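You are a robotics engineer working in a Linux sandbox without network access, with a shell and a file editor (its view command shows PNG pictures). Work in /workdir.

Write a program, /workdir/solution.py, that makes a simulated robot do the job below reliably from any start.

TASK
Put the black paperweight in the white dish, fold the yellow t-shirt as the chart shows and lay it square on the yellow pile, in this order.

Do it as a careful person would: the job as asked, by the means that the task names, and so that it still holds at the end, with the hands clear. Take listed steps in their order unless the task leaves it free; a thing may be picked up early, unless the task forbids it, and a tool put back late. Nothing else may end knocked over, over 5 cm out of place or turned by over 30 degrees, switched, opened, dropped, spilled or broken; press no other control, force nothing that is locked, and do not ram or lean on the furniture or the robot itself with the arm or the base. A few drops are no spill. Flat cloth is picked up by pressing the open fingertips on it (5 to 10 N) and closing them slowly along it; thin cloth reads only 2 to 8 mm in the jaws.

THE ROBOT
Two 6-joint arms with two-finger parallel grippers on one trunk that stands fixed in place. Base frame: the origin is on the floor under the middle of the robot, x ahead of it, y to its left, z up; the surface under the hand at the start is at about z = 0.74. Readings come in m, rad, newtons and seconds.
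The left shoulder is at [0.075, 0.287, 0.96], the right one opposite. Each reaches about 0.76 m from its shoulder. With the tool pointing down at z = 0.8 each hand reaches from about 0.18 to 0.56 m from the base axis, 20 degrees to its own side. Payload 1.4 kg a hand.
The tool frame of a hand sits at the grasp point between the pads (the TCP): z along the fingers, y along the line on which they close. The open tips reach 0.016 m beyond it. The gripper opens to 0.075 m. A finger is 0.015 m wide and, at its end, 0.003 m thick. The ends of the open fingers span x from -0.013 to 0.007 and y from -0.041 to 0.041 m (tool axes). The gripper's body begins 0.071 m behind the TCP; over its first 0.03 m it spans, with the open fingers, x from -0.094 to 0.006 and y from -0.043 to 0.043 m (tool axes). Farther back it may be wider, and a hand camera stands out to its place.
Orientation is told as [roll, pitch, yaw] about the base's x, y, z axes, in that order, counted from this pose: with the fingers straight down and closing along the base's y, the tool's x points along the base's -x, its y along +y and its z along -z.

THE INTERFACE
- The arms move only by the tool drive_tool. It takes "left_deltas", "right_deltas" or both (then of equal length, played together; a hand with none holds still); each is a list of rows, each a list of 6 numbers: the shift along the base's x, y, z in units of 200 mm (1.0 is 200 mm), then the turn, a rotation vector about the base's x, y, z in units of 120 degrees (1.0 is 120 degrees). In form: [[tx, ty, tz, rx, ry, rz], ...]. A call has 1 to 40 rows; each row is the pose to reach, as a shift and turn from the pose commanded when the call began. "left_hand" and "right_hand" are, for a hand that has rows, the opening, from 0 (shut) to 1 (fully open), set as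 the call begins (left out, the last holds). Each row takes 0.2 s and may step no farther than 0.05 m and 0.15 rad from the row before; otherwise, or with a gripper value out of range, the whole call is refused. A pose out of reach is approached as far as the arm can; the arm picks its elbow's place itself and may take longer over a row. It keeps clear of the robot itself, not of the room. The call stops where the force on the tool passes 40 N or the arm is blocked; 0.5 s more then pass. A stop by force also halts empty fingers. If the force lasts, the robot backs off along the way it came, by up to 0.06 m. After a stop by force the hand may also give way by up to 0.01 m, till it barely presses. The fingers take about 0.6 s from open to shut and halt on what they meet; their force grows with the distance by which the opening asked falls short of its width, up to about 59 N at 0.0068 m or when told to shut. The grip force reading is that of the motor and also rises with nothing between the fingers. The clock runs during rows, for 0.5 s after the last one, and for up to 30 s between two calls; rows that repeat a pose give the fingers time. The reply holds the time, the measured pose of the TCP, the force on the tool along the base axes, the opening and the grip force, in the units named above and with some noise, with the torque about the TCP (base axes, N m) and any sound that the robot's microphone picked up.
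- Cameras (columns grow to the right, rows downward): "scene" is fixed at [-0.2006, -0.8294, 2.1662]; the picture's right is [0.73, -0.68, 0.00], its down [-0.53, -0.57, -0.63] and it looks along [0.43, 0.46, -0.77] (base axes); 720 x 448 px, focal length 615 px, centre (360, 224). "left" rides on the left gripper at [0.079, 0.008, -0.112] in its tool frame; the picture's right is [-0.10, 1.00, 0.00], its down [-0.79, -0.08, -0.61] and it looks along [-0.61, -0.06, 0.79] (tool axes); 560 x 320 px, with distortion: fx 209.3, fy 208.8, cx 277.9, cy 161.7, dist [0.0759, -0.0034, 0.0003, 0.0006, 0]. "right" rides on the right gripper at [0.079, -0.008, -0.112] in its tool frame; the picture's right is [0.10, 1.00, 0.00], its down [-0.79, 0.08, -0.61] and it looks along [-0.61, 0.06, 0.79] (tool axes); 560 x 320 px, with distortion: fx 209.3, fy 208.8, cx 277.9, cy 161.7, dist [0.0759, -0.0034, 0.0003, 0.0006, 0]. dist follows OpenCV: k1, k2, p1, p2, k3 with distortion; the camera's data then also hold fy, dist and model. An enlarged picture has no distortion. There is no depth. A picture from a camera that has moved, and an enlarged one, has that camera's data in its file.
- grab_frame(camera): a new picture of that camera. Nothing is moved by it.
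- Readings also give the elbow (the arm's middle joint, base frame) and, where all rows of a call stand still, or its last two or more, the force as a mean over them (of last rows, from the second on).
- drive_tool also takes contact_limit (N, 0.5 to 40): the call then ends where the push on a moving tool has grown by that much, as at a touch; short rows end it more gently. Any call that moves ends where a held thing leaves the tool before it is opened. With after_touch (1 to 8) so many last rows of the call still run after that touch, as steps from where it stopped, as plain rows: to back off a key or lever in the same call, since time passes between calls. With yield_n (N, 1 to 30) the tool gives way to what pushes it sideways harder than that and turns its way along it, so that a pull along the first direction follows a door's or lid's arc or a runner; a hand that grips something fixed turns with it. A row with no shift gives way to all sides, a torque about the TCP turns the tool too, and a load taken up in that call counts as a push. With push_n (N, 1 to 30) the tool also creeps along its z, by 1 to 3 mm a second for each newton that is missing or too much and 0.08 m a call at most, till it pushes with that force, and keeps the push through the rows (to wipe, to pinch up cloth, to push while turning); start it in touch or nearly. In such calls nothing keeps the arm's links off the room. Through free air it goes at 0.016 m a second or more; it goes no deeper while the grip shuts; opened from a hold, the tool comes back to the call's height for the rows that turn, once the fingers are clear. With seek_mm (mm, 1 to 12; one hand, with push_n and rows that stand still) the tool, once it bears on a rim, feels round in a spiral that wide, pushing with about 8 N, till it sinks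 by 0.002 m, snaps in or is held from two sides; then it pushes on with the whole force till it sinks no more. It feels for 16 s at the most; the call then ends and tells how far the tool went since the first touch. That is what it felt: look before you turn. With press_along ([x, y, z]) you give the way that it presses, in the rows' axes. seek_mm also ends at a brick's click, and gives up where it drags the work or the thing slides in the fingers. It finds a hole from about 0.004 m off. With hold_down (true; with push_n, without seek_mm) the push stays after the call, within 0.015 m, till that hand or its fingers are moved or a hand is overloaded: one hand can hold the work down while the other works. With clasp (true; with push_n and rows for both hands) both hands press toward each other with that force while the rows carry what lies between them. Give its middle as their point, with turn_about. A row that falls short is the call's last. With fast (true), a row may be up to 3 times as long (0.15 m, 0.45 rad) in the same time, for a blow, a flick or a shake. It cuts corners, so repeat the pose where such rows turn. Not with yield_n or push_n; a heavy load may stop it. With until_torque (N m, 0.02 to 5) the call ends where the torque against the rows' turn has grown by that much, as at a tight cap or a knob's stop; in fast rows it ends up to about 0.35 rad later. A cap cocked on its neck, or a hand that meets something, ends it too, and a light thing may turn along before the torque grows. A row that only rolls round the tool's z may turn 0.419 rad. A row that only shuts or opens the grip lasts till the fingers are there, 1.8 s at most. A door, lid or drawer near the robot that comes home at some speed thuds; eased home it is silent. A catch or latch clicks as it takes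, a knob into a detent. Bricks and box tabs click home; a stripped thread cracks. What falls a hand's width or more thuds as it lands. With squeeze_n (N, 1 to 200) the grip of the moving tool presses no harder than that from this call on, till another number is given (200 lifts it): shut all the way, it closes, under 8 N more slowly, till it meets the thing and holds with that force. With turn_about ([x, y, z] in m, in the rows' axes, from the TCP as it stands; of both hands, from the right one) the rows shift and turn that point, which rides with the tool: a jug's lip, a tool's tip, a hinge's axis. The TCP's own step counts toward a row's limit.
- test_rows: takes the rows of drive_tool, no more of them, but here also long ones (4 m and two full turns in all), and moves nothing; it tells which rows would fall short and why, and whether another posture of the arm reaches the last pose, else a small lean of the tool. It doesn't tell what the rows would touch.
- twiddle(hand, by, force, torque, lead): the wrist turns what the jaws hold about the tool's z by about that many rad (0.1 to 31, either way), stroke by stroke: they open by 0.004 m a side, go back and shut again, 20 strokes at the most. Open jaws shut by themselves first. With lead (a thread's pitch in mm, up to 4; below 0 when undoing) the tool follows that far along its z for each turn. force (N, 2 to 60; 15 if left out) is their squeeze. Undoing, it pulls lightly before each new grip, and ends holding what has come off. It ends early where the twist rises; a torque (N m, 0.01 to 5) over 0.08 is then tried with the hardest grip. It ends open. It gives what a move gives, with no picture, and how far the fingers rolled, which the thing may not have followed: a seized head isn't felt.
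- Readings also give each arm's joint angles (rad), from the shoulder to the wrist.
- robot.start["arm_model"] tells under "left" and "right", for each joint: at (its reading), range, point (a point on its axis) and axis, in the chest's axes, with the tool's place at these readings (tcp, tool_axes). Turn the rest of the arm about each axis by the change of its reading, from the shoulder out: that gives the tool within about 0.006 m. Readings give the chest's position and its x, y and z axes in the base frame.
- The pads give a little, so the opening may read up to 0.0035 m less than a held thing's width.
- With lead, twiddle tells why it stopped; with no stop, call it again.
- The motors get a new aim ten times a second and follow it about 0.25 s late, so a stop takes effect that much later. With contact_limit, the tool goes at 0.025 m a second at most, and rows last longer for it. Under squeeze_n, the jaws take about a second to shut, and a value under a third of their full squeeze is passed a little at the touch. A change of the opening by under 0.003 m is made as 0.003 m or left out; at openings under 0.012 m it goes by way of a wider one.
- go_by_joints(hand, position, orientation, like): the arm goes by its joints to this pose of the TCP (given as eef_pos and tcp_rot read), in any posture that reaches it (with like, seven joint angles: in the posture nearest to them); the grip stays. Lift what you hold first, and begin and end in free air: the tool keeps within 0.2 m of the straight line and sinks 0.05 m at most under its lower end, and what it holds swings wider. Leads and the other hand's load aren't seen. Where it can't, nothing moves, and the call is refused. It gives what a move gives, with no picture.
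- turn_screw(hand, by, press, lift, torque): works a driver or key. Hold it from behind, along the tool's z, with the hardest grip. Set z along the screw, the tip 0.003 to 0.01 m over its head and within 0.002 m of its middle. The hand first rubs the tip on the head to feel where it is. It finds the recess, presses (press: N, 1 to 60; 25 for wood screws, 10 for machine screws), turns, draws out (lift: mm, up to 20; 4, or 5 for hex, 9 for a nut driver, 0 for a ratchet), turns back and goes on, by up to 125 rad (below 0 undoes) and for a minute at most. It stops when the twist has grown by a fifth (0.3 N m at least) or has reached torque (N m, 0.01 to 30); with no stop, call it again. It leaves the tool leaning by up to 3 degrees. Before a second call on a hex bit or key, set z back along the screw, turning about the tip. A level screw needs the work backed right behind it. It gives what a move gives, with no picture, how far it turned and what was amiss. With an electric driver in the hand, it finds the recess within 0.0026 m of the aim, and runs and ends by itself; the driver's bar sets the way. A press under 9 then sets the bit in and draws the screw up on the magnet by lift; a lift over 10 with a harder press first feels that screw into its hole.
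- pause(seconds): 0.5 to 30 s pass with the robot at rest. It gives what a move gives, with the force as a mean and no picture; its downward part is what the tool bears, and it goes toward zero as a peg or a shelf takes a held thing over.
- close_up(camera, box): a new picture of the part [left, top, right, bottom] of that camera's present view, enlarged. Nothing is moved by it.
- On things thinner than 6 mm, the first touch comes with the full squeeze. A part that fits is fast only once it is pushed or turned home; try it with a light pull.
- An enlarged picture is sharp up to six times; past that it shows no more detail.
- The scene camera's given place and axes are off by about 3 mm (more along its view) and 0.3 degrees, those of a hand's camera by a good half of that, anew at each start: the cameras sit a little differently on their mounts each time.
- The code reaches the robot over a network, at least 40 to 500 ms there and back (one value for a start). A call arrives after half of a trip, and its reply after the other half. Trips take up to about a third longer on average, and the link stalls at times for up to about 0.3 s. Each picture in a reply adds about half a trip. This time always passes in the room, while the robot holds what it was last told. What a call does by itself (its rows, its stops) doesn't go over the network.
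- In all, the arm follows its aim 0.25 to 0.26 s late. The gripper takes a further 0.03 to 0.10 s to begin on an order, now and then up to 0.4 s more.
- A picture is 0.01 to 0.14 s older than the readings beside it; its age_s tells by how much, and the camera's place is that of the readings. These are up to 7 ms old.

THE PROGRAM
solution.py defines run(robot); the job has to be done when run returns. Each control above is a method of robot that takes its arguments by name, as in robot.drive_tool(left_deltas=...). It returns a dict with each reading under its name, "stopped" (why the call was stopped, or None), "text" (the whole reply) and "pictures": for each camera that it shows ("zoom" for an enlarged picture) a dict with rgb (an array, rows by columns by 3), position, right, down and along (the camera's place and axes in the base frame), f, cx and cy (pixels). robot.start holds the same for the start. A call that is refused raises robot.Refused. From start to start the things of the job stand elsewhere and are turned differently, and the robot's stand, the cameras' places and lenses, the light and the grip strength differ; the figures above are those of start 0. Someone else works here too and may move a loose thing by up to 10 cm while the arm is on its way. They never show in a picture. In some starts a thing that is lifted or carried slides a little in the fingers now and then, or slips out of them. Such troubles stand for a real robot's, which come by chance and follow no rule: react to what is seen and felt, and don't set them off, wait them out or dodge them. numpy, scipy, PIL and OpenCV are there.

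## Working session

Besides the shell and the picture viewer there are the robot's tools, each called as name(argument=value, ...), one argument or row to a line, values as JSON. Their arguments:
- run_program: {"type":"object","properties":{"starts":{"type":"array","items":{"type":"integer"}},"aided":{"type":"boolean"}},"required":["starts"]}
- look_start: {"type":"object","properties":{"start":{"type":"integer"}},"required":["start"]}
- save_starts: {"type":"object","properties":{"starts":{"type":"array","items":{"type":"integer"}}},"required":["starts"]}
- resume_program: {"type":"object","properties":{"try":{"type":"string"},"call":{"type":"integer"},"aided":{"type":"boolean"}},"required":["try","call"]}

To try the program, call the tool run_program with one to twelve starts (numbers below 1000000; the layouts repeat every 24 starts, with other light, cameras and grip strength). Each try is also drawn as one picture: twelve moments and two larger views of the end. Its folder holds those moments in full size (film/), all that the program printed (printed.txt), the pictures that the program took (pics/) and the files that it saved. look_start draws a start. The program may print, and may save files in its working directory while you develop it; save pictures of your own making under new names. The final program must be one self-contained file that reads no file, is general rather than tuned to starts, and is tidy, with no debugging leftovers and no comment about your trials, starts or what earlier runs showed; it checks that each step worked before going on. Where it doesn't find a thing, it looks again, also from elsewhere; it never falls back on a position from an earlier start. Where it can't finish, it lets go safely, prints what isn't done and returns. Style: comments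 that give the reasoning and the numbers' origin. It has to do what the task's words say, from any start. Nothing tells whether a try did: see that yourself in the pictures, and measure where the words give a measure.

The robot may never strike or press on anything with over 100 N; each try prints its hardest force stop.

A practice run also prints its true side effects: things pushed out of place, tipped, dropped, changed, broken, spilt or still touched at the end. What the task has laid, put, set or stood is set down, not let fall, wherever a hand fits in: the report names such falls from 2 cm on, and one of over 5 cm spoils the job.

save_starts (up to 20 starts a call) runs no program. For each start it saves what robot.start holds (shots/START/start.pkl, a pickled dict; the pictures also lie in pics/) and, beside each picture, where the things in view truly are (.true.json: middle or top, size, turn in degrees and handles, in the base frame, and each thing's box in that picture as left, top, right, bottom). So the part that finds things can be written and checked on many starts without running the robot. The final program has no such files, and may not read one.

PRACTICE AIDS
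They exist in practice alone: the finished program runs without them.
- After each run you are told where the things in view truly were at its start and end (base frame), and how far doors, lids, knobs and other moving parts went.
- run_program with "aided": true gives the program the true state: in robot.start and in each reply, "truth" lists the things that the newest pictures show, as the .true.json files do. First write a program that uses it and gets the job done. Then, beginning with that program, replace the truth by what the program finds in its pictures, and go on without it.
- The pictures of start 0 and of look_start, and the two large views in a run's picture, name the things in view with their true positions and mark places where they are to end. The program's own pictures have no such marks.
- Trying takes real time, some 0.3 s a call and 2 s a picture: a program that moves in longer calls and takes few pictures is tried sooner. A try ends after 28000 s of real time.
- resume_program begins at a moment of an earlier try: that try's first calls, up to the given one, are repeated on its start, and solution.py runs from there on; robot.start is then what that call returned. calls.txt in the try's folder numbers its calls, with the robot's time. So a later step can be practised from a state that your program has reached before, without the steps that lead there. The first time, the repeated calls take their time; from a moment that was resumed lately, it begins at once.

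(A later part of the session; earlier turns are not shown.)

View /tmp/sheet.png

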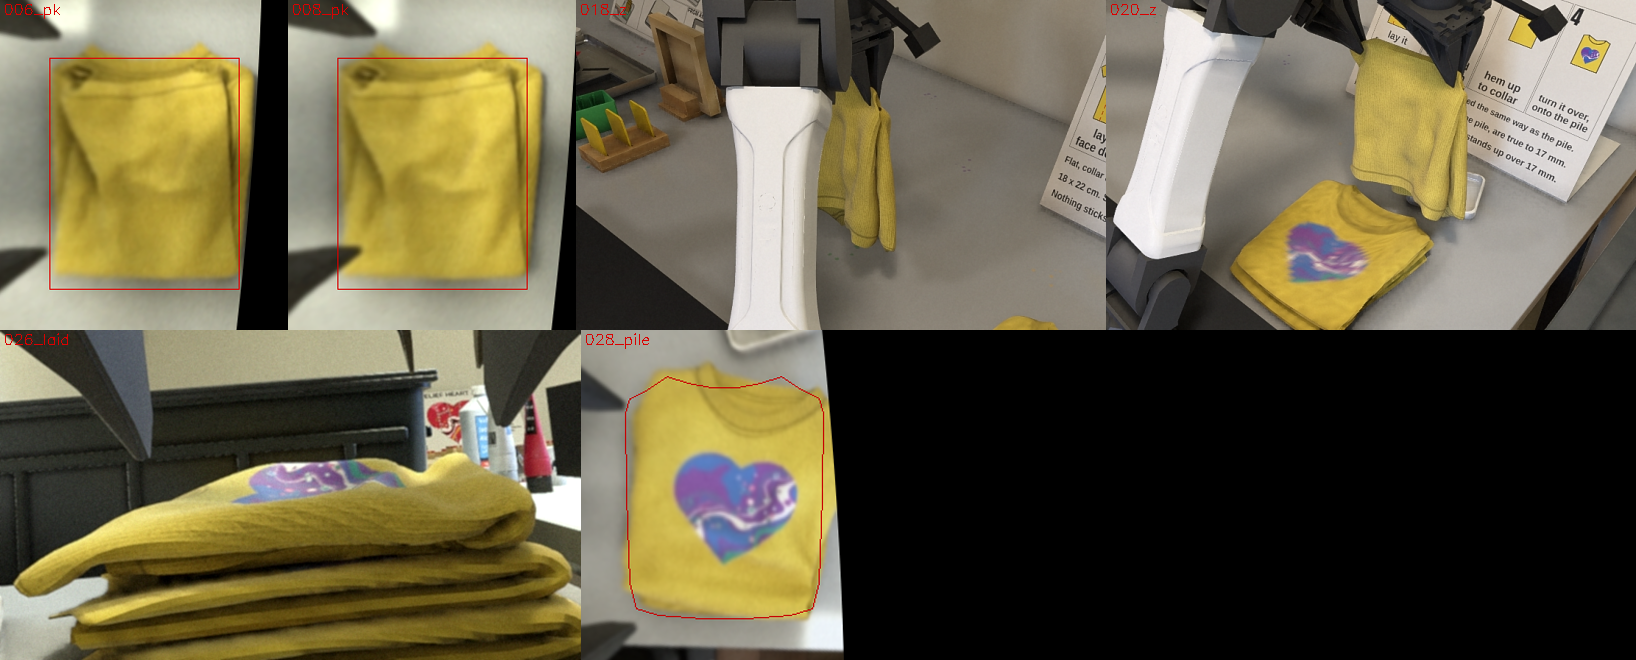

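```bash
cd /workdir; ls dev; wc -l dev/*.py; cat dev/core.py
```

```text
an12.py
an9.py
build.py
camfit.py
camfit2.py
camfit3.py
camfit4.py
cols.py
core.py
dbg.py
e1.py
e10.py
e11.py
e12.py
e13.py
e14.py
e15.py
e16.py
e17.py
e18.py
e19.py
e2.py
e20.py
e21.py
e22.py
e23.py
e24.py
e25.py
e26.py
e3.py
e4.py
e5.py
e6.py
e7.py
e8.py
e9.py
find.py
fitcal.py
fitcal2.py
fitcal3.py
gfit.py
gfit2.py
grid.py
job1.py
job2.py
job3.py
job4.py
kin.py
late.py
lib0.py
lib1.py
off.py
rect.py
see.py
sh.py
sheet.py
side2.py
side3.py
side4.py
side5.py
spheres.pkl
steps.py
t1.py
tmpl.py
zs.py
    23 dev/an12.py
    17 dev/an9.py
    14 dev/build.py
    58 dev/camfit.py
    43 dev/camfit2.py
    45 dev/camfit3.py
    46 dev/camfit4.py
    11 dev/cols.py
   511 dev/core.py
    88 dev/dbg.py
    24 dev/e1.py
    12 dev/e10.py
     6 dev/e11.py
    20 dev/e12.py
     4 dev/e13.py
    11 dev/e14.py
    10 dev/e15.py
    12 dev/e16.py
     9 dev/e17.py
     8 dev/e18.py
     8 dev/e19.py
    32 dev/e2.py
    12 dev/e20.py
    38 dev/e21.py
     4 dev/e22.py
     6 dev/e23.py
    15 dev/e24.py
     7 dev/e25.py
     5 dev/e26.py
    15 dev/e3.py
    32 dev/e4.py
    27 dev/e5.py
    19 dev/e6.py
    61 dev/e7.py
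    28 dev/e8.py
    30 dev/e9.py
     8 dev/find.py
    23 dev/fitcal.py
    36 dev/fitcal2.py
    19 dev/fitcal3.py
    27 dev/gfit.py
    36 dev/gfit2.py
    19 dev/grid.py
   166 dev/job1.py
   155 dev/job2.py
    76 dev/job3.py
    99 dev/job4.py
    31 dev/kin.py
    87 dev/late.py
    70 dev/lib0.py
   122 dev/lib1.py
    41 dev/off.py
    27 dev/rect.py
   116 dev/see.py
    12 dev/sh.py
    18 dev/sheet.py
    30 dev/side2.py
    65 dev/side3.py
    59 dev/side4.py
    55 dev/side5.py
    86 dev/steps.py
    18 dev/t1.py
    28 dev/tmpl.py
     8 dev/zs.py
  2848 total
from collections import namedtuple
from contextlib import suppress
from itertools import chain

import cv2
import numpy as np
from scipy.optimize import least_squares
from scipy.spatial import cKDTree
from scipy.spatial.transform import Rotation

LEFT, RIGHT = "left", "right"
SIDE = {LEFT: 1, RIGHT: -1}
TABLE = 0.74
# Empty fingertips travel this high: 0.035 m over the paperweight on the pile.
CLEAR_HEIGHT = 0.84
FULL_OPENING = 0.075
UP = np.array([0.0, 0.0, 1.0])
# Tool axes with the fingers straight down and closing along the base's y.
FINGERS_DOWN = np.diag([-1.0, 1.0, -1.0])
# The middle of the fingers' ends, in the tool frame (from the robot's description).
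TIP = np.array([-0.003, 0.0, 0.016])
# From there to the hand's camera, and the middle of what it sees past the fingers.
CAMERA = np.array([0.082, 0.0, -0.128])
CLEAR_VIEW = np.array([-0.28, 0.0, 0.96])

# The joints act as springs (N m/rad) behind dry friction, which leaves each so many
# rad short of its aim. Both follow from comparing the commands with the readings.
STIFFNESS = np.array([80.0, 80.0, 80.0, 13.0, 10.0, 10.0])
FRICTION = np.array([0.003, 0.020, 0.012, 0.010, 0.011, 0.011])

# A goal for a hand: where the fingertips truly are, the tool's axes, and how hard (N)
# the tips press down.
Pose = namedtuple("Pose", "tip axes press", defaults=[0.0])


class Trouble(Exception):
    """A step did not work and cannot be put right."""


class OutOfReach(Trouble):
    """No posture of the arm gives the pose."""


def vec(*values):
    return np.array(values, float)


def unit(v):
    return v / np.linalg.norm(v)


def rotation(rotvec):
    return cv2.Rodrigues(np.asarray(rotvec, float))[0]


def turn_between(a, b):
    """The rotation vector that takes the axes a to the axes b."""
    return Rotation.from_matrix(b @ a.T).as_rotvec()


def heading(degrees):
    return vec(np.cos(np.radians(degrees)), np.sin(np.radians(degrees)), 0)


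def bearing(v):
    return np.degrees(np.arctan2(v[1], v[0]))


def tool_axes(yaw, tilt=0.0, roll=0.0):
    """Fingers down, their tips swung toward the heading yaw by tilt and to its left by
    roll (degrees). With no roll the jaws close on a level line across that heading."""
    turn = Rotation.from_euler("ZXY", [yaw, roll, -tilt], degrees=True)
    return turn.as_matrix() @ FINGERS_DOWN


def lean(toward, tilt):
    """The turn that swings the fingertips toward this heading by tilt (degrees)."""
    return rotation(heading(toward - 90) * np.radians(tilt))


def touching(pose):
    """The pose with the lowest corner of the fingers' ends where their middle was."""
    return Pose(pose.tip + pose.axes[:, 0] * 0.008 * np.clip(pose.axes[2, 0] / 0.15, -1, 1), pose.axes)


def raised(pose, height):
    return Pose(pose.tip + height * UP, pose.axes)


class Frame:
    """A place on the table: u runs along the heading yaw, v to its left."""

    def __init__(self, x, y, yaw):
        self.origin, self.yaw = vec(x, y, TABLE), yaw
        self.u, self.v = heading(yaw), heading(yaw + 90)

    def __call__(self, u, v, height=0.0):
        return self.origin + u * self.u + v * self.v + height * UP

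    def local(self, points):
        return (np.asarray(points) - self.origin) @ np.c_[self.u, self.v]


class Arm:
    """The kinematics of one arm, as read and as it truly is."""

    # The true arm differs from the read one by an offset of each joint (6 values), by
    # a shift of the fingertips in mid reach (3) and one of the camera on its mount (3).
    # These are their usual sizes, from the robot's description.
    USUAL_ERROR = np.r_[np.radians([0.8, 0.8, 0.8, 2.5, 2.5, 2.0]), 0.005, 0.005, 0.0015, [0.002] * 3]

    def __init__(self, name, model, chest):
        self.name = name
        self.joints = [i for i, (low, high) in enumerate(model["range"]) if high > low]
        self.zero, self.limits, self.points, self.axes = (
            np.array(model[key])[self.joints] for key in ("at", "range", "point", "axis"))
        self.points = self.points + chest
        self.axes /= np.linalg.norm(self.axes, axis=1, keepdims=True)
        self.tcp = np.array(model["tcp"]) + chest
        self.tool = Rotation.from_matrix(np.array(model["tool_axes"]).T).as_matrix()
        self.base = self.points[0] * [1, 1, 0]
        self.error = np.zeros(12)
        self.mid_jacobian = np.zeros((3, 6))
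        ahead = -20 * SIDE[name]
        self.mid, _ = self.solve(Pose(self.base + 0.45 * heading(ahead) + TABLE * UP, tool_axes(ahead)), self.zero)
        self.mid_jacobian = self.read_pose(self.mid)[2][:3]

    def read_pose(self, q):
        """The TCP, the tool's axes and the fingertips' Jacobian that the readings q imply."""
        turn, shift, points, axes = np.eye(3), np.zeros(3), [], []
        for point, axis, angle in zip(self.points, self.axes, q - self.zero):
            points.append(turn @ point + shift)
            axes.append(turn @ axis)
            turn = turn @ rotation(axis * angle)
            shift = points[-1] - turn @ point
        tcp, tool, axes = turn @ self.tcp + shift, turn @ self.tool, np.array(axes)
        return tcp, tool, np.r_[np.cross(axes, tcp + tool @ TIP - np.array(points)).T, axes.T]

    def true_pose(self, q, error=None):
        """The true fingertips, tool axes and Jacobian at the readings q."""
        error = self.error if error is None else error
        tcp, tool, jacobian = self.read_pose(q + error[:6])
        return tcp + tool @ TIP + error[6:9] - self.mid_jacobian @ error[:6], tool, jacobian

    def solve(self, pose, q, margin=0.0, error=None):
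        """The readings that bring the hand truly to the pose, and by how much they miss it."""
        low, high = self.limits[:, 0] + margin, self.limits[:, 1] - margin
        # Under 0.6 rad the elbow is nearly straight, and the arm strays from its readings.
        low[2] = 0.6 + margin
        # Out of reach, the hand rather leans than leaves its place.
        weight = np.repeat([1.0, 0.05], 3)
        q = np.clip(q, low, high)
        for _ in range(40):
            tip, tool, jacobian = self.true_pose(q, error)
            miss = weight * np.r_[pose.tip - tip, turn_between(tool, pose.axes)]
            free = np.ones(6, bool)
            while True:
                usable = weight[:, None] * jacobian * free
                step = usable.T @ np.linalg.solve(usable @ usable.T + 1e-5 * np.eye(6), miss)
                blocked = free & (((q <= low) & (step < 0)) | ((q >= high) & (step > 0)))
                if not blocked.any():
                    break
                free &= ~blocked
            if np.abs(step).max() < 3e-4:
                break
            q = np.clip(q + step * min(1.0, 0.4 / np.abs(step).max()), low, high)
        return q, np.linalg.norm(miss)

    def reaches(self, pose):
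        """Whether both the true joints and their readings keep clear of their limits."""
        return (self.solve(pose, self.mid, 0.12, np.zeros(12))[1] < 2e-4
                and self.solve(pose, self.mid, 0.03)[1] < 2e-4)

    def bearing(self, point):
        return bearing(point - self.base)


class Hands:
    """Moves both arms through true fingertip poses."""

    def __init__(self, robot):
        self.robot, self.state = robot, dict(robot.start)
        chest = np.array(self.state["chest position"])
        self.arm = {h: Arm(h, self.state["arm_model"][h], chest) for h in SIDE}
        self.command, self.aim, self.lead, self.goal = {}, {}, {}, {}
        for hand in SIDE:
            self.start_from_reading(hand)

    def call(self, control, **arguments):
        reply = getattr(self.robot, control)(**arguments)
        self.state.update(reply)
        return reply

    def angles(self, hand):
        return np.array(self.state[hand + "_joint angles"])[self.arm[hand].joints]

    def reading(self, hand):
        turn = Rotation.from_euler("xyz", self.state[hand + "_tcp_rot"]).as_matrix()
        return np.array(self.state[hand + "_eef_pos"]), turn @ FINGERS_DOWN

    def where(self, hand):
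        return Pose(*self.arm[hand].true_pose(self.angles(hand))[:2])

    def opening(self, hand):
        return self.state[hand + "_opening"]

    def start_from_reading(self, hand):
        """At the start and after a stop the robot's command is its measured pose."""
        self.command[hand] = Pose(*self.reading(hand))
        self.aim[hand], self.lead[hand] = self.angles(hand), np.zeros(6)
        self.goal[hand] = self.where(hand)

    def command_for(self, hand, pose):
        """The pose to command so that the soft joints end at the wanted one: each is
        led by its friction, and wound up by the torque that the press takes."""
        arm = self.arm[hand]
        q, _ = arm.solve(pose, self.aim[hand])
        q = q - arm.true_pose(q)[2][2] * pose.press / STIFFNESS
        # The friction changes sides within the first 0.004 rad of a move.
        self.lead[hand] = np.clip(self.lead[hand] + (q - self.aim[hand]) / 0.002, -1, 1)
        self.aim[hand] = q
        return Pose(*arm.read_pose(q + FRICTION * self.lead[hand])[:2])

    def move(self, paths, speed=0.2, opening=None, rest=0, **options):
        """Takes the hands together through their lists of poses, at no more than speed
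        (m/s), and stays for rest rows. The opening (m) is set first. Returns why the
        robot stopped short, or None."""
        paths = {h: [path] if isinstance(path, Pose) else path for h, path in paths.items()}
        commands = []
        for ends in zip(*paths.values()):
            starts = [self.goal[h] for h in paths]
            # A row lasts 0.2 s. A turn of 1 rad counts as a way of 0.25 m.
            way = max(max(np.linalg.norm(b.tip - a.tip), 0.25 * np.linalg.norm(turn_between(a.axes, b.axes)),
                          0.004 * abs(b.press - a.press)) for a, b in zip(starts, ends))
            steps = max(1, int(np.ceil(way / (0.2 * speed))))
            commands += [{h: self.command_for(h, between(a, b, (i + 1) / steps)) for h, a, b in zip(paths, starts, ends)}
                         for i in range(steps)]
            self.goal.update(zip(paths, ends))
        commands += commands[-1:] * rest
        if opening is not None:
            options.update({hand + "_hand": opening / FULL_OPENING for hand in paths})
        while commands:
            reply = self.call("drive_tool", **self.next_rows(commands), **options)
            if reply["stopped"]:
                for hand in paths:
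                    self.start_from_reading(hand)
                return reply["stopped"]
            for hand in paths:
                if hand + " hand out of reach" in reply["text"]:
                    # The robot now counts from the pose that it got to instead.
                    angles = self.angles(hand) + FRICTION * self.lead[hand]
                    self.command[hand] = Pose(*self.arm[hand].read_pose(angles)[:2])
        return None

    def next_rows(self, commands):
        """Takes the rows of one call from the commands: up to 40, of 0.05 m and 0.15 rad at most."""
        origin = {hand: self.command[hand] for hand in commands[0]}
        rows = {hand + "_deltas": [] for hand in origin}
        for _ in range(40):
            if not commands:
                break
            steps = [(self.command[hand], command) for hand, command in commands[0].items()]
            parts = np.ceil(max(max(np.linalg.norm(b.tip - a.tip) / 0.049,
                                    np.linalg.norm(turn_between(a.axes, b.axes)) / 0.147, 1) for a, b in steps))
            for (hand, start), (a, b) in zip(origin.items(), steps):
                row = self.command[hand] = between(a, b, 1 / parts)
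                rows[hand + "_deltas"].append(
                    np.r_[(row.tip - start.tip) / 0.2, turn_between(start.axes, row.axes) / np.radians(120)].tolist())
            if parts == 1:
                commands.pop(0)
        return rows

    def shift(self, hands, by, **options):
        return self.move({h: Pose(self.goal[h].tip + by, self.goal[h].axes) for h in hands}, **options)

    def come_down(self, goals, height, **options):
        """Goes down to this height over the goals and returns them, shifted by what the
        joints' friction left the hands short on the way: it does the same further down."""
        stopped = self.move({h: [raised(goal, height + more) for more in (0.03, 0.01)] for h, goal in goals.items()},
                            speed=0.1, **options)
        short = {h: self.goal[h].tip - self.where(h).tip for h in goals}
        if stopped or max(map(np.linalg.norm, short.values())) > 0.02:
            return None
        goals = {h: Pose(goal.tip + short[h] * [1, 1, 0], goal.axes) for h, goal in goals.items()}
        return None if self.move({h: raised(goal, height) for h, goal in goals.items()}, speed=0.1) else goals

    def first_reached(self, hand, poses):
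        pose = next(filter(self.arm[hand].reaches, poses), None)
        if pose is None:
            raise OutOfReach(f"the {hand} hand does not reach where it has to go")
        return pose

    def level(self, hand, tip, yaw, least=0.0):
        """The pose at tip with level jaws and the least tilt that the arm reaches."""
        return self.first_reached(hand, (Pose(tip, tool_axes(yaw, tilt)) for tilt in np.arange(least, 51, 2.5)))

    def leaning(self, hand, tip, axes):
        """The pose at tip with these axes, leant away from the shoulder as far as it takes."""
        away = self.arm[hand].bearing(tip)
        return self.first_reached(hand, (Pose(tip, lean(away, tilt) @ axes) for tilt in np.arange(0, 66, 2.5)))

    def look_at(self, hand, target, distance, yaw, tilt=0.0):
        """A view of the target from this distance, past the open fingers."""
        leant = (lean(self.arm[hand].bearing(target), more) @ tool_axes(yaw, tilt) for more in np.arange(0, 66, 2.5))
        pose = self.first_reached(hand, (Pose(target - axes @ (distance * CLEAR_VIEW + CAMERA), axes) for axes in leant))
        self.travel({hand: pose}, opening=FULL_OPENING, rest=2)
        return self.look(hand)

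    def travel(self, goals, **options):
        """Takes empty hands to their goals, over all that lies on the table."""
        paths = {}
        for hand, goal in goals.items():
            start = self.goal[hand]
            paths[hand] = [raised(pose, max(0.0, CLEAR_HEIGHT - pose.tip[2])) for pose in (start, goal)] + [goal]
        if self.move(paths, speed=0.25, **options):
            raise Trouble("an arm was stopped on its way")

    def park(self, hand):
        self.travel({hand: self.level(hand, vec(0.3, 0.36 * SIDE[hand], 0.93), 0)})

    def look(self, hand):
        picture = self.call("grab_frame", camera=hand)["pictures"][hand]
        return View(picture, self.arm[hand], self.angles(hand), *self.reading(hand))


def between(a, b, share):
    return Pose(a.tip + share * (b.tip - a.tip), rotation(share * turn_between(a.axes, b.axes)) @ a.axes,
                a.press + share * (b.press - a.press))


# ---------------------------------------------------------------------------- seeing

# Lack of blue, as a share of the brightness: about 0.28 on the cloth and under 0.08 on
# the table, whatever the light. The cloth's edge is half way.
YELLOW = 0.165


def sample(image, pixels):
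    """The image's values at these (column, row) places; pixel centres lie at halves."""
    at = np.asarray(pixels, np.float32) - 0.5
    flat = at.ndim == 2
    values = cv2.remap(image, at[None] if flat else at, None, cv2.INTER_LINEAR, borderMode=cv2.BORDER_CONSTANT)
    return values[0] if flat else values


class View:
    """A picture of a hand camera, placed by the present calibration of its arm."""

    def __init__(self, picture, arm, angles, tcp, tool):
        self.arm, self.angles = arm, angles
        self.mount = tool.T @ (picture["position"] - tcp) - TIP
        self.mount_axes = tool.T @ np.c_[picture["right"], picture["down"], picture["along"]]
        self.lens = np.array([[picture["f"], 0, picture["cx"]],
                              [0, picture.get("fy", picture["f"]), picture["cy"]], [0, 0, 1]])
        self.distortion = np.array(picture.get("dist", np.zeros(5)), float)
        self.rgb = cv2.GaussianBlur(picture["rgb"].astype(np.float32), (0, 0), 0.7)
        red, green, blue = cv2.split(self.rgb)
        self.yellow = (np.minimum(red, 1.15 * green) - blue) / (red + green + blue + 30)
        self.yellow[green < 0.72 * red] = 0  # brown wood is no cloth
        self.edge_rays, self.beside_rays = self.cloth_edges()

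    def camera(self, error=None):
        error = self.arm.error if error is None else error
        tip, tool, _ = self.arm.true_pose(self.angles, error)
        return tip + tool @ (self.mount + error[9:]), tool @ self.mount_axes

    def rays(self, pixels):
        if not len(pixels):
            return np.zeros((0, 3))
        flat = cv2.undistortPoints(np.asarray(pixels, float).reshape(-1, 1, 2), self.lens, self.distortion)[:, 0]
        return np.c_[flat, np.ones(len(flat))]

    def on_plane(self, rays, z, error=None):
        """Where the rays meet the height z; rays near the horizon end far away."""
        place, axes = self.camera(error)
        rays = rays @ axes.T
        return place + rays * ((place[2] - z) / np.maximum(-rays[:, 2], 0.05))[:, None]

    def pixels(self, points):
        place, axes = self.camera()
        seen = (points - place) @ axes
        flat = seen[..., :2] / np.maximum(seen[..., 2:], 1e-3)
        square = (flat ** 2).sum(-1, keepdims=True)
        # The tangential terms move a point by under half a pixel; past the picture's
        # corners the radial ones would fold back.
        k1, k2 = self.distortion[:2]
        flat = flat * np.where(square < 4, 1 + k1 * square + k2 * square ** 2, 2)
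        return flat * np.diag(self.lens)[:2] + self.lens[:2, 2]

    def cloth_edges(self):
        """Rays to where yellow cloth borders on the table, and to one pixel farther out."""
        contours, _ = cv2.findContours((self.yellow > YELLOW).astype(np.uint8), cv2.RETR_LIST, cv2.CHAIN_APPROX_NONE)
        points = [contour[::2, 0] + 0.5 for contour in contours if len(contour) > 60]
        if not points:
            return np.zeros((2, 0, 3))
        points = np.vstack(points)
        smooth = cv2.GaussianBlur(self.yellow, (0, 0), 1.2)
        outward = -np.c_[sample(cv2.Sobel(smooth, -1, 1, 0), points), sample(cv2.Sobel(smooth, -1, 0, 1), points)]
        outward /= np.linalg.norm(outward, axis=1, keepdims=True) + 1e-9
        here, next_out = sample(self.yellow, points), sample(self.yellow, points + outward)
        points = points + outward * np.clip((here - YELLOW) / np.maximum(here - next_out, 1e-3), 0, 1.5)[:, None]
        # The table is about 0.8 as bright as the cloth, the fingers in front of it 0.3.
        inside, outside = (sample(self.rgb, points + side * outward)[:, 1] for side in (-3, 3))
        good = (outside > 0.55 * inside) & (sample(self.yellow, points + 4 * outward) < 0.75 * YELLOW)
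        good &= (points > 4).all(1) & (points < np.array(self.yellow.shape[::-1]) - 4).all(1)
        return self.rays(points[good]), self.rays(points[good] + outward[good])

    def outline(self, low, high):
        """The cloth's edges in the base frame, for cloth that bulges between the heights
        low and high: the camera sees the foot of a side that faces it, else the top.
        Gives the points, their outward normals and the size of a pixel across each."""
        place = self.camera()[0]
        points = self.on_plane(self.edge_rays, high)
        along = np.cross(self.edge_rays, np.c_[(self.beside_rays - self.edge_rays)[:, 1::-1] * [1, -1], 0 * points[:, 0]])
        normals = along @ self.camera()[1].T * [1, 1, 0]
        across = self.on_plane(self.beside_rays, high) - points
        pixel = (across * normals).sum(1) / (np.linalg.norm(normals, axis=1) + 1e-12)
        normals = normals * (np.sign(pixel) / (np.linalg.norm(normals, axis=1) + 1e-12))[:, None]
        heights = np.where(((place - points) * normals).sum(1) > 0, low, high)
        return self.on_plane(self.edge_rays, heights), normals, np.abs(pixel) + 1e-9


class Shape:
    """A symmetric outline, as close points with their outward normals."""

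    def __init__(self, left_half):
        self.corners = np.array(left_half + [(u, -v) for u, v in left_half[::-1]], float)
        points, normals = [], []
        for a, b in zip(self.corners, np.roll(self.corners, -1, axis=0)):
            count = max(1, int(np.linalg.norm(b - a) / 0.002))
            points += [a + (b - a) * (i + 0.5) / count for i in range(count)]
            normals += [unit(vec(a[1] - b[1], b[0] - a[0]))] * count
        self.points, self.normals = np.array(points), np.array(normals)
        # Edges that face another way count as farther off: 0.03 m for a radian.
        self.tree = cKDTree(np.c_[self.points, 0.03 * self.normals])

    def match(self, frame, points, normals, gate):
        """Which edge points lie within gate of this outline, and the nearest place on it."""
        local, facing = frame.local(points), frame.local(frame.origin + normals)
        nearest = self.tree.query(np.c_[local, 0.03 * facing])[1]
        good = np.linalg.norm(local - self.points[nearest], axis=1) < gate
        return good & ((facing * self.normals[nearest]).sum(1) > 0.8), nearest


# Half of the flat shirt's outline (u from the hem, v from the middle), as the cameras
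# measure it: hem corner, armpit, cuff, shoulder, collar.
HALF_SHIRT = [(0, 0.1668), (0.262, 0.1672), (0.249, 0.205), (0.341, 0.262), (0.392, 0.180), (0.420, 0.108),
              (0.432, 0.078), (0.446, 0.055), (0.439, 0.036), (0.434, 0.015)]
FLAT_SHIRT = Shape(HALF_SHIRT)
SHIRT_HEIGHTS = TABLE + 0.001, TABLE + 0.004


def calibrate(views, shirt, gates):
    """Fits the flat shirt's place and the errors of the arms to the views together.
    Returns the shirt's frame and the number of edge points that agree with it."""
    arms = list({view.arm.name: view.arm for view in views}.values())
    usual = np.tile(Arm.USUAL_ERROR, len(arms))
    for gate in gates:
        matches = []
        for view in views:
            points, normals, pixel = view.outline(*SHIRT_HEIGHTS)
            good, nearest = FLAT_SHIRT.match(shirt, points, normals, gate + 2 * pixel)
            # Neighbouring points err alike, so each counts as much less sure than a pixel.
            doubt = 4 * np.hypot(pixel[good], 0.001)
            matches.append((view, view.edge_rays[good], points[good, 2], nearest[good], doubt))

        def misfit(x):
            frame, errors = Frame(*x[:3]), dict(zip(arms, x[3:].reshape(-1, 12)))
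            parts = []
            for view, rays, heights, nearest, doubt in matches:
                off = frame.local(view.on_plane(rays, heights, errors[view.arm])) - FLAT_SHIRT.points[nearest]
                off = (off * FLAT_SHIRT.normals[nearest]).sum(1)
                parts.append(off / doubt / (1 + (3 * off / gate) ** 2) ** 0.25)
            return np.concatenate(parts + [x[3:] / usual])

        x = np.concatenate([shirt.origin[:2], [shirt.yaw]] + [arm.error for arm in arms])
        x = least_squares(misfit, x, x_scale=np.r_[0.01, 0.01, 1.0, usual], max_nfev=3).x
        shirt = Frame(*x[:3])
        for arm, error in zip(arms, x[3:].reshape(-1, 12)):
            arm.error = error
    return shirt, [len(match[1]) for match in matches]


def refit(shape, frame, views, near, gates=(0.03, 0.015, 0.006, 0.004), heights=SHIRT_HEIGHTS):
    """Moves the frame until the part of the shape for which near(u, v) holds lies on the
    edges seen. Returns the new frame and the share of that part that was found."""
    points, normals, pixel = map(np.concatenate, zip(*(view.outline(*heights) for view in views)))
    wanted = near(*shape.points.T)
    pivot = shape.points[wanted].mean(0)
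    start = frame

    def placed(x):
        turned = Frame(0, 0, start.yaw + x[2])
        return Frame(*(start(*pivot) - turned(*pivot))[:2] + x[:2], turned.yaw)

    x = np.zeros(3)
    for gate in gates:
        good, nearest = shape.match(placed(x), points, normals, gate + pixel)
        good &= wanted[nearest]

        def misfit(x):
            off = ((placed(x).local(points[good]) - shape.points[nearest[good]]) * shape.normals[nearest[good]]).sum(1)
            # A part is seldom more than 0.02 m and 10 degrees from where it was.
            return np.r_[off / (4 * np.hypot(pixel[good], 0.001)) / (1 + (3 * off / gate) ** 2) ** 0.25,
                         x / [0.02, 0.02, 10]]

        x = least_squares(misfit, x, x_scale=[0.01, 0.01, 5], max_nfev=5).x
    if not good.any():
        return frame, 0.0
    found = cKDTree(placed(x).local(points[good])).query(shape.points[wanted])[0] < 0.006
    return placed(x), found.mean()
```

```bash
cd /workdir; cat dev/see.py dev/job1.py
```

```text
def rough_place(shape, view, heights, yaws, middle, reach):
    """Where, within reach of middle, the shape best covers the cloth's edges in this view."""
    points, normals, _ = view.outline(*heights)
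    near = np.linalg.norm(points - view.camera()[0], axis=1) < 0.65
    points, normals = points[near], normals[near]
    best, cell = (-1, None), 0.01
    bins = [np.arange(m - reach, m + reach, cell) for m in middle[:2]]
    # Each edge point votes for the places of the shape that would explain it.
    for yaw in yaws:
        axes = np.array([heading(yaw)[:2], heading(yaw + 90)[:2]])
        seen, known = np.nonzero(normals[:, :2] @ (shape.normals[::5] @ axes).T > 0.96)
        votes, xs, ys = np.histogram2d(*(points[seen, :2] - shape.points[::5][known] @ axes).T, bins=bins)
        votes = cv2.GaussianBlur(votes, (0, 0), 1.5)
        i, j = np.unravel_index(votes.argmax(), votes.shape)
        if votes[i, j] > best[0]:
            best = votes[i, j], Frame(xs[i] + cell / 2, ys[j] + cell / 2, yaw)
    return best[1]


def everywhere(u, v):
    return np.isfinite(u)


class Edges:
    """The cloth's edges in some views, to be measured along straight stretches."""

    def __init__(self, views, heights):
        self.points, self.normals, _ = map(np.concatenate, zip(*(view.outline(*heights) for view in views)))

    def beyond(self, frame, u, v, facing, length=0.04, gate=0.04):
        """How far beyond (u, v) the edge lies that faces this way (degrees from u), or nan."""
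        out, along = heading(facing)[:2], heading(facing + 90)[:2]
        local = frame.local(self.points) - (u, v)
        near = (np.abs(local @ along) < length / 2) & (np.abs(local @ out) < gate)
        near &= frame.local(frame.origin + self.normals) @ out > 0.7
        return np.median(local[near] @ out) if near.sum() > 2 else np.nan


# A shirt of the pile, from its middle, as the cameras measure it; the collar points along u.
PILE = Shape([(-0.112, 0.02), (-0.109, 0.06), (-0.103, 0.08), (-0.08, 0.086), (0, 0.089), (0.075, 0.09),
              (0.088, 0.086), (0.096, 0.07), (0.108, 0.052), (0.102, 0.033), (0.098, 0.012)])
PILE_TOP = TABLE + 0.042
PILE_HEIGHTS = TABLE + 0.01, TABLE + 0.032
DISH_SIZE = 0.1, 0.09
DISH_FLOOR, DISH_RIM = TABLE + 0.004, TABLE + 0.016
WEIGHT_WIDTH, WEIGHT_HEIGHT = 0.046, 0.024


def find_pile(view, middle, reach):
    pile = rough_place(PILE, view, PILE_HEIGHTS, range(-30, 31, 5), middle, reach)
    pile, share = refit(PILE, pile, [view], everywhere, (0.02, 0.01, 0.006), PILE_HEIGHTS)
    dbg('pile',pile.origin[:2],round(pile.yaw,1),round(share,2))  #D
    return pile if share > 0.5 else None


def plan_view(view, middle, reach, z, cell):
    """The picture as seen from straight above at the height z, with rows along x and
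    columns along y, and the place of each of its cells."""
    steps = np.arange(-reach, reach, cell)
    places = np.dstack(np.meshgrid(middle[0] + steps, middle[1] + steps, [z], indexing="ij"))
    return sample(view.rgb, view.pixels(places)), places


def find_dish(view, middle, reach):
    """The middle of the dish's floor, found by the rim: a bright line on four sides."""
    cell = 0.002
    image, places = plan_view(view, middle, reach + 0.07, DISH_RIM, cell)
    white = np.log(image.min(2) + 5)
    # What is left when all that is narrower than 0.018 m is taken away, is no rim.
    lines = np.minimum(cv2.morphologyEx(white, cv2.MORPH_TOPHAT, np.ones((9, 9))), 0.15)
    x, y = np.meshgrid(*[cell * np.arange(-40, 41)] * 2, indexing="ij")
    coloured = cv2.blur(np.float32(image.min(2) < 0.65 * image.max(2)), (51, 51))
    within = (np.linalg.norm(places[..., :2] - middle[:2], axis=2) < reach) & (coloured < 0.12)
    best = (0, None)
    for yaw in np.radians(np.arange(0, 180, 6)):
        local, sides = (x * np.cos(yaw) + y * np.sin(yaw), y * np.cos(yaw) - x * np.sin(yaw)), []
        for axis, sign in ((0, 1), (0, -1), (1, 1), (1, -1)):
            beyond = sign * local[axis] - DISH_SIZE[axis] / 2
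            stretch = np.abs(local[1 - axis]) < DISH_SIZE[1 - axis] / 2 - 0.008
            rim, outside = (stretch * np.exp(-((beyond - at) / wide) ** 2)
                            for at, wide in ((-0.002, 0.002), (0.008, 0.004)))
            sides.append(cv2.filter2D(lines, -1, rim / rim.sum() - outside / outside.sum()))
        # The weaker sides count most: other things give one or two good lines, too.
        score = np.tensordot([0.35, 0.35, 0.2, 0.1], np.sort(sides, axis=0), 1) * within
        at = np.unravel_index(score.argmax(), score.shape)
        if score[at] > best[0]:
            best = score[at], vec(*places[at][:2], DISH_FLOOR)
    dbg('dish',best[1],round(best[0],3))  #D
    # The dish scores about 0.1, half hidden 0.06; the chart's lines of text up to 0.04.
    return best[1] if best[0] > 0.047 else None


def find_weight(view, middle, reach, floor):
    """The middle of the paperweight's foot, if it stands at the height floor."""
    cell = 0.002
    image, places = plan_view(view, middle, reach + 0.05, floor + WEIGHT_HEIGHT / 2, cell)
    bright = image.max(2)
    # It is about a quarter as bright as all that it can stand on.
    dark = bright <= 0.42 * cv2.morphologyEx(bright, cv2.MORPH_CLOSE, np.ones((41, 41)))
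    dark = cv2.morphologyEx(dark.astype(np.uint8), cv2.MORPH_CLOSE, np.ones((3, 3)))
    best = (0.012, None)
    for contour in cv2.findContours(dark, cv2.RETR_EXTERNAL, cv2.CHAIN_APPROX_SIMPLE)[0]:
        hull = cv2.convexHull(contour)
        (column, row), sides, _ = cv2.minAreaRect(hull)
        centre = places[0, 0] + cell * vec(row, column, 0)
        # Seen aslant it is longer by its height, and its nearer top looks larger.
        sight = centre - view.camera()[0]
        long = WEIGHT_WIDTH + WEIGHT_HEIGHT * np.linalg.norm(sight[:2] / sight[2])
        misfit = np.abs(cell * np.sort(sides) - (WEIGHT_WIDTH, long)) @ (1, 0.5)
        whole = hull.min() > 0 and hull.max() < len(dark) - 1
        if misfit < best[0] and whole and cv2.contourArea(contour) > 0.7 * cv2.contourArea(hull):
            best = misfit, vec(*(centre - 0.003 * unit(sight))[:2], floor)
    dbg('weight',best[1],round(best[0],4))  #D
    return best[1]


# ---------------------------------------------------------------------------- first look

def survey(hands):
    """Finds the flat shirt, and learns from it where hands and cameras truly are."""
    for y in (0.24, 0.14, 0.32):
        hands.travel({LEFT: hands.level(LEFT, vec(0.38, y, 0.94), -75),
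                      RIGHT: hands.level(RIGHT, vec(0.36, y - 0.38, 0.94), 80)}, opening=FULL_OPENING, rest=2)
        views = [hands.look(hand) for hand in SIDE]
        shirt = rough_place(FLAT_SHIRT, views[0], SHIRT_HEIGHTS, range(-20, 21, 4), (0.3, 0.1), 0.3)
        shirt, counts = calibrate(views, shirt, (0.06, 0.04, 0.02, 0.01))
        if min(counts) > 60:
            # Other heights, headings and tilts tell the joints' errors apart.
            for u, v, height, turn, tilt in (0.27, 0.19, 0.13, -40, 0), (0.12, 0.15, 0.16, 30, -5), (0.09, 0.16, 0.09, -40, -10):
                goals = {}
                for hand, side in SIDE.items():
                    tip = np.maximum(shirt(u, side * v, height), (0.27, -1, 0))
                    goals[hand] = hands.level(hand, tip, hands.arm[hand].bearing(tip) + side * turn, tilt)
                hands.travel(goals, rest=2)
                views += [hands.look(hand) for hand in SIDE]
                shirt, counts = calibrate(views, shirt, (0.025, 0.01, 0.005))
            hands.surveyed(shirt,counts)  #D
            if min(counts) > 60:
                return shirt
        for arm in hands.arm.values():
            arm.error = np.zeros(12)
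    raise Trouble("the shirt was not found lying flat")


# ---------------------------------------------------------------------------- the paperweight

# Places on the robot's right, and headings, from which to search that side of the table.
SEARCH = ((0.44, -0.3), 90), ((0.5, -0.38), 90), ((0.5, -0.2), 90), ((0.4, -0.3), 0), ((0.58, -0.28), 0)
RIGHT_SIDE = vec(0.48, -0.27)


def right_side(hands):
    """Returns search(find), which yields what find makes of one view after another of the
    table's right side. Each picture is taken when it is first needed."""
    views = []

    def search(find):
        for i, (place, yaw) in enumerate(SEARCH):
            if i == len(views):
                views.append(hands.look_at(RIGHT, vec(*place, DISH_RIM), 0.42, yaw))
            found = find(views[i])
            if found is not None:
                yield found

    return search


def first(findings, what):
    for found in findings:
        if found is not None:
            return found
    raise Trouble(f"the {what} was not found")


def piles(search):
    return search(lambda view: find_pile(view, vec(0.38, -0.28), 0.2))


def confirm_dish(hands, near):
    """The dish and the view that shows it from close by, if it is near there."""
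    for _ in range(2):
        view = hands.look_at(RIGHT, near, 0.25, hands.arm[RIGHT].bearing(near))
        near, before = find_dish(view, near, 0.13), near
        if near is None:
            return None
        if np.linalg.norm(near - before) < 0.03:
            return near, view
    return None


def spot_weight(view, middle, reach, pile):
    """The paperweight on the pile, or else at the table's height."""
    weight = find_weight(view, middle, reach, PILE_TOP)
    if weight is not None and (np.abs(pile.local(weight)) < (0.11, 0.09)).all():
        return weight
    return find_weight(view, middle, reach, DISH_FLOOR)


def around_weight(foot, axes):
    """The pose with the pads around the paperweight and the tips 0.007 m over its foot."""
    return Pose(foot + 0.008 * axes[:, 2] * [1, 1, 0] + 0.007 * UP, axes)


def take_weight(hands, weight, pile, tilt):
    """Looks at the paperweight from close by till it stays put, and grips it."""
    arm = hands.arm[RIGHT]
    for _ in range(3):
        view = hands.look_at(RIGHT, weight, 0.2, arm.bearing(weight), tilt)
        weight, before = spot_weight(view, weight, 0.12, pile), weight
        if weight is None:
            return False
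        if np.linalg.norm(weight - before) < 0.02:
            break
    grip = around_weight(weight, hands.level(RIGHT, weight, arm.bearing(weight), tilt).axes)
    grips = hands.come_down({RIGHT: grip}, 0.025)
    if grips and not hands.move(grips, speed=0.06):
        hands.move(grips, opening=0, squeeze_n=30, rest=2, tag='grip')  #T
        if holds_weight(hands):
            return True
    hands.move({RIGHT: hands.goal[RIGHT]}, opening=FULL_OPENING)
    return False


def holds_weight(hands):
    return abs(hands.opening(RIGHT) - WEIGHT_WIDTH) < 0.008


def carry_weight(hands, dish, tilt):
    """Carries the paperweight low to the dish and sets it down."""
    arm = hands.arm[RIGHT]
    # Its foot passes 0.015 m over the pile, so that it has not far to fall if it slips.
    height = PILE_TOP + 0.015 - DISH_FLOOR
    lift = max(0.015, DISH_FLOOR + height + 0.007 - hands.goal[RIGHT].tip[2])
    if hands.shift([RIGHT], lift * UP, speed=0.06):
        return
    for _ in range(3):
        put = around_weight(dish, tool_axes(arm.bearing(dish), tilt))
        if hands.move({RIGHT: raised(put, height)}, speed=0.12, rest=1, tag='carry') or not holds_weight(hands):  #T
            return
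        # The dish may have been moved. The load hides part of it, so trust only a clear shift.
        seen = find_dish(hands.look(RIGHT), dish, 0.13)
        if seen is None or np.linalg.norm(seen - dish) < 0.018:
            break
        dish = seen
    goals = hands.come_down({RIGHT: put}, 0.018)
    if goals:
        hands.move({RIGHT: goals[RIGHT]._replace(press=2)}, speed=0.04, rest=1, tag='put')  #T


def let_go_of_weight(hands):
    if holds_weight(hands):
        # Wider open, the fingers would push the dish.
        hands.move({RIGHT: hands.goal[RIGHT]}, opening=WEIGHT_WIDTH + 0.01)
    hands.shift([RIGHT], 0.05 * UP, speed=0.1)


def put_weight_in_dish(hands):
    known = []
    for _ in range(6):
        search = right_side(hands)
        dishes = chain(known, search(lambda view: find_dish(view, RIGHT_SIDE, 0.3)))
        dish, view = first((confirm_dish(hands, near) for near in dishes), "dish")
        known = [dish]
        weight = find_weight(view, dish, 0.06, DISH_FLOOR)
        # Farther from the middle it would be on the rim.
        if weight is not None and np.linalg.norm(weight - dish) < 0.025:
            return
        pile = first(piles(search), "pile")
        if weight is None:
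            weight = first(search(lambda view: spot_weight(view, RIGHT_SIDE, 0.3, pile)), "paperweight")
        # Gripped with the tilt that the dish's distance calls for, it arrives level.
        over_dish = hands.level(RIGHT, dish + 0.06 * UP + 0.005 * heading(hands.arm[RIGHT].bearing(dish)),
                                hands.arm[RIGHT].bearing(dish), 5)
        tilt = np.degrees(np.arccos(-over_dish.axes[2, 2]))
        hands.things()  #D
        if take_weight(hands, weight, pile, tilt):
            carry_weight(hands, dish, tilt)
        let_go_of_weight(hands)
        hands.things()  #D
    raise Trouble("the paperweight is not in the dish")
```

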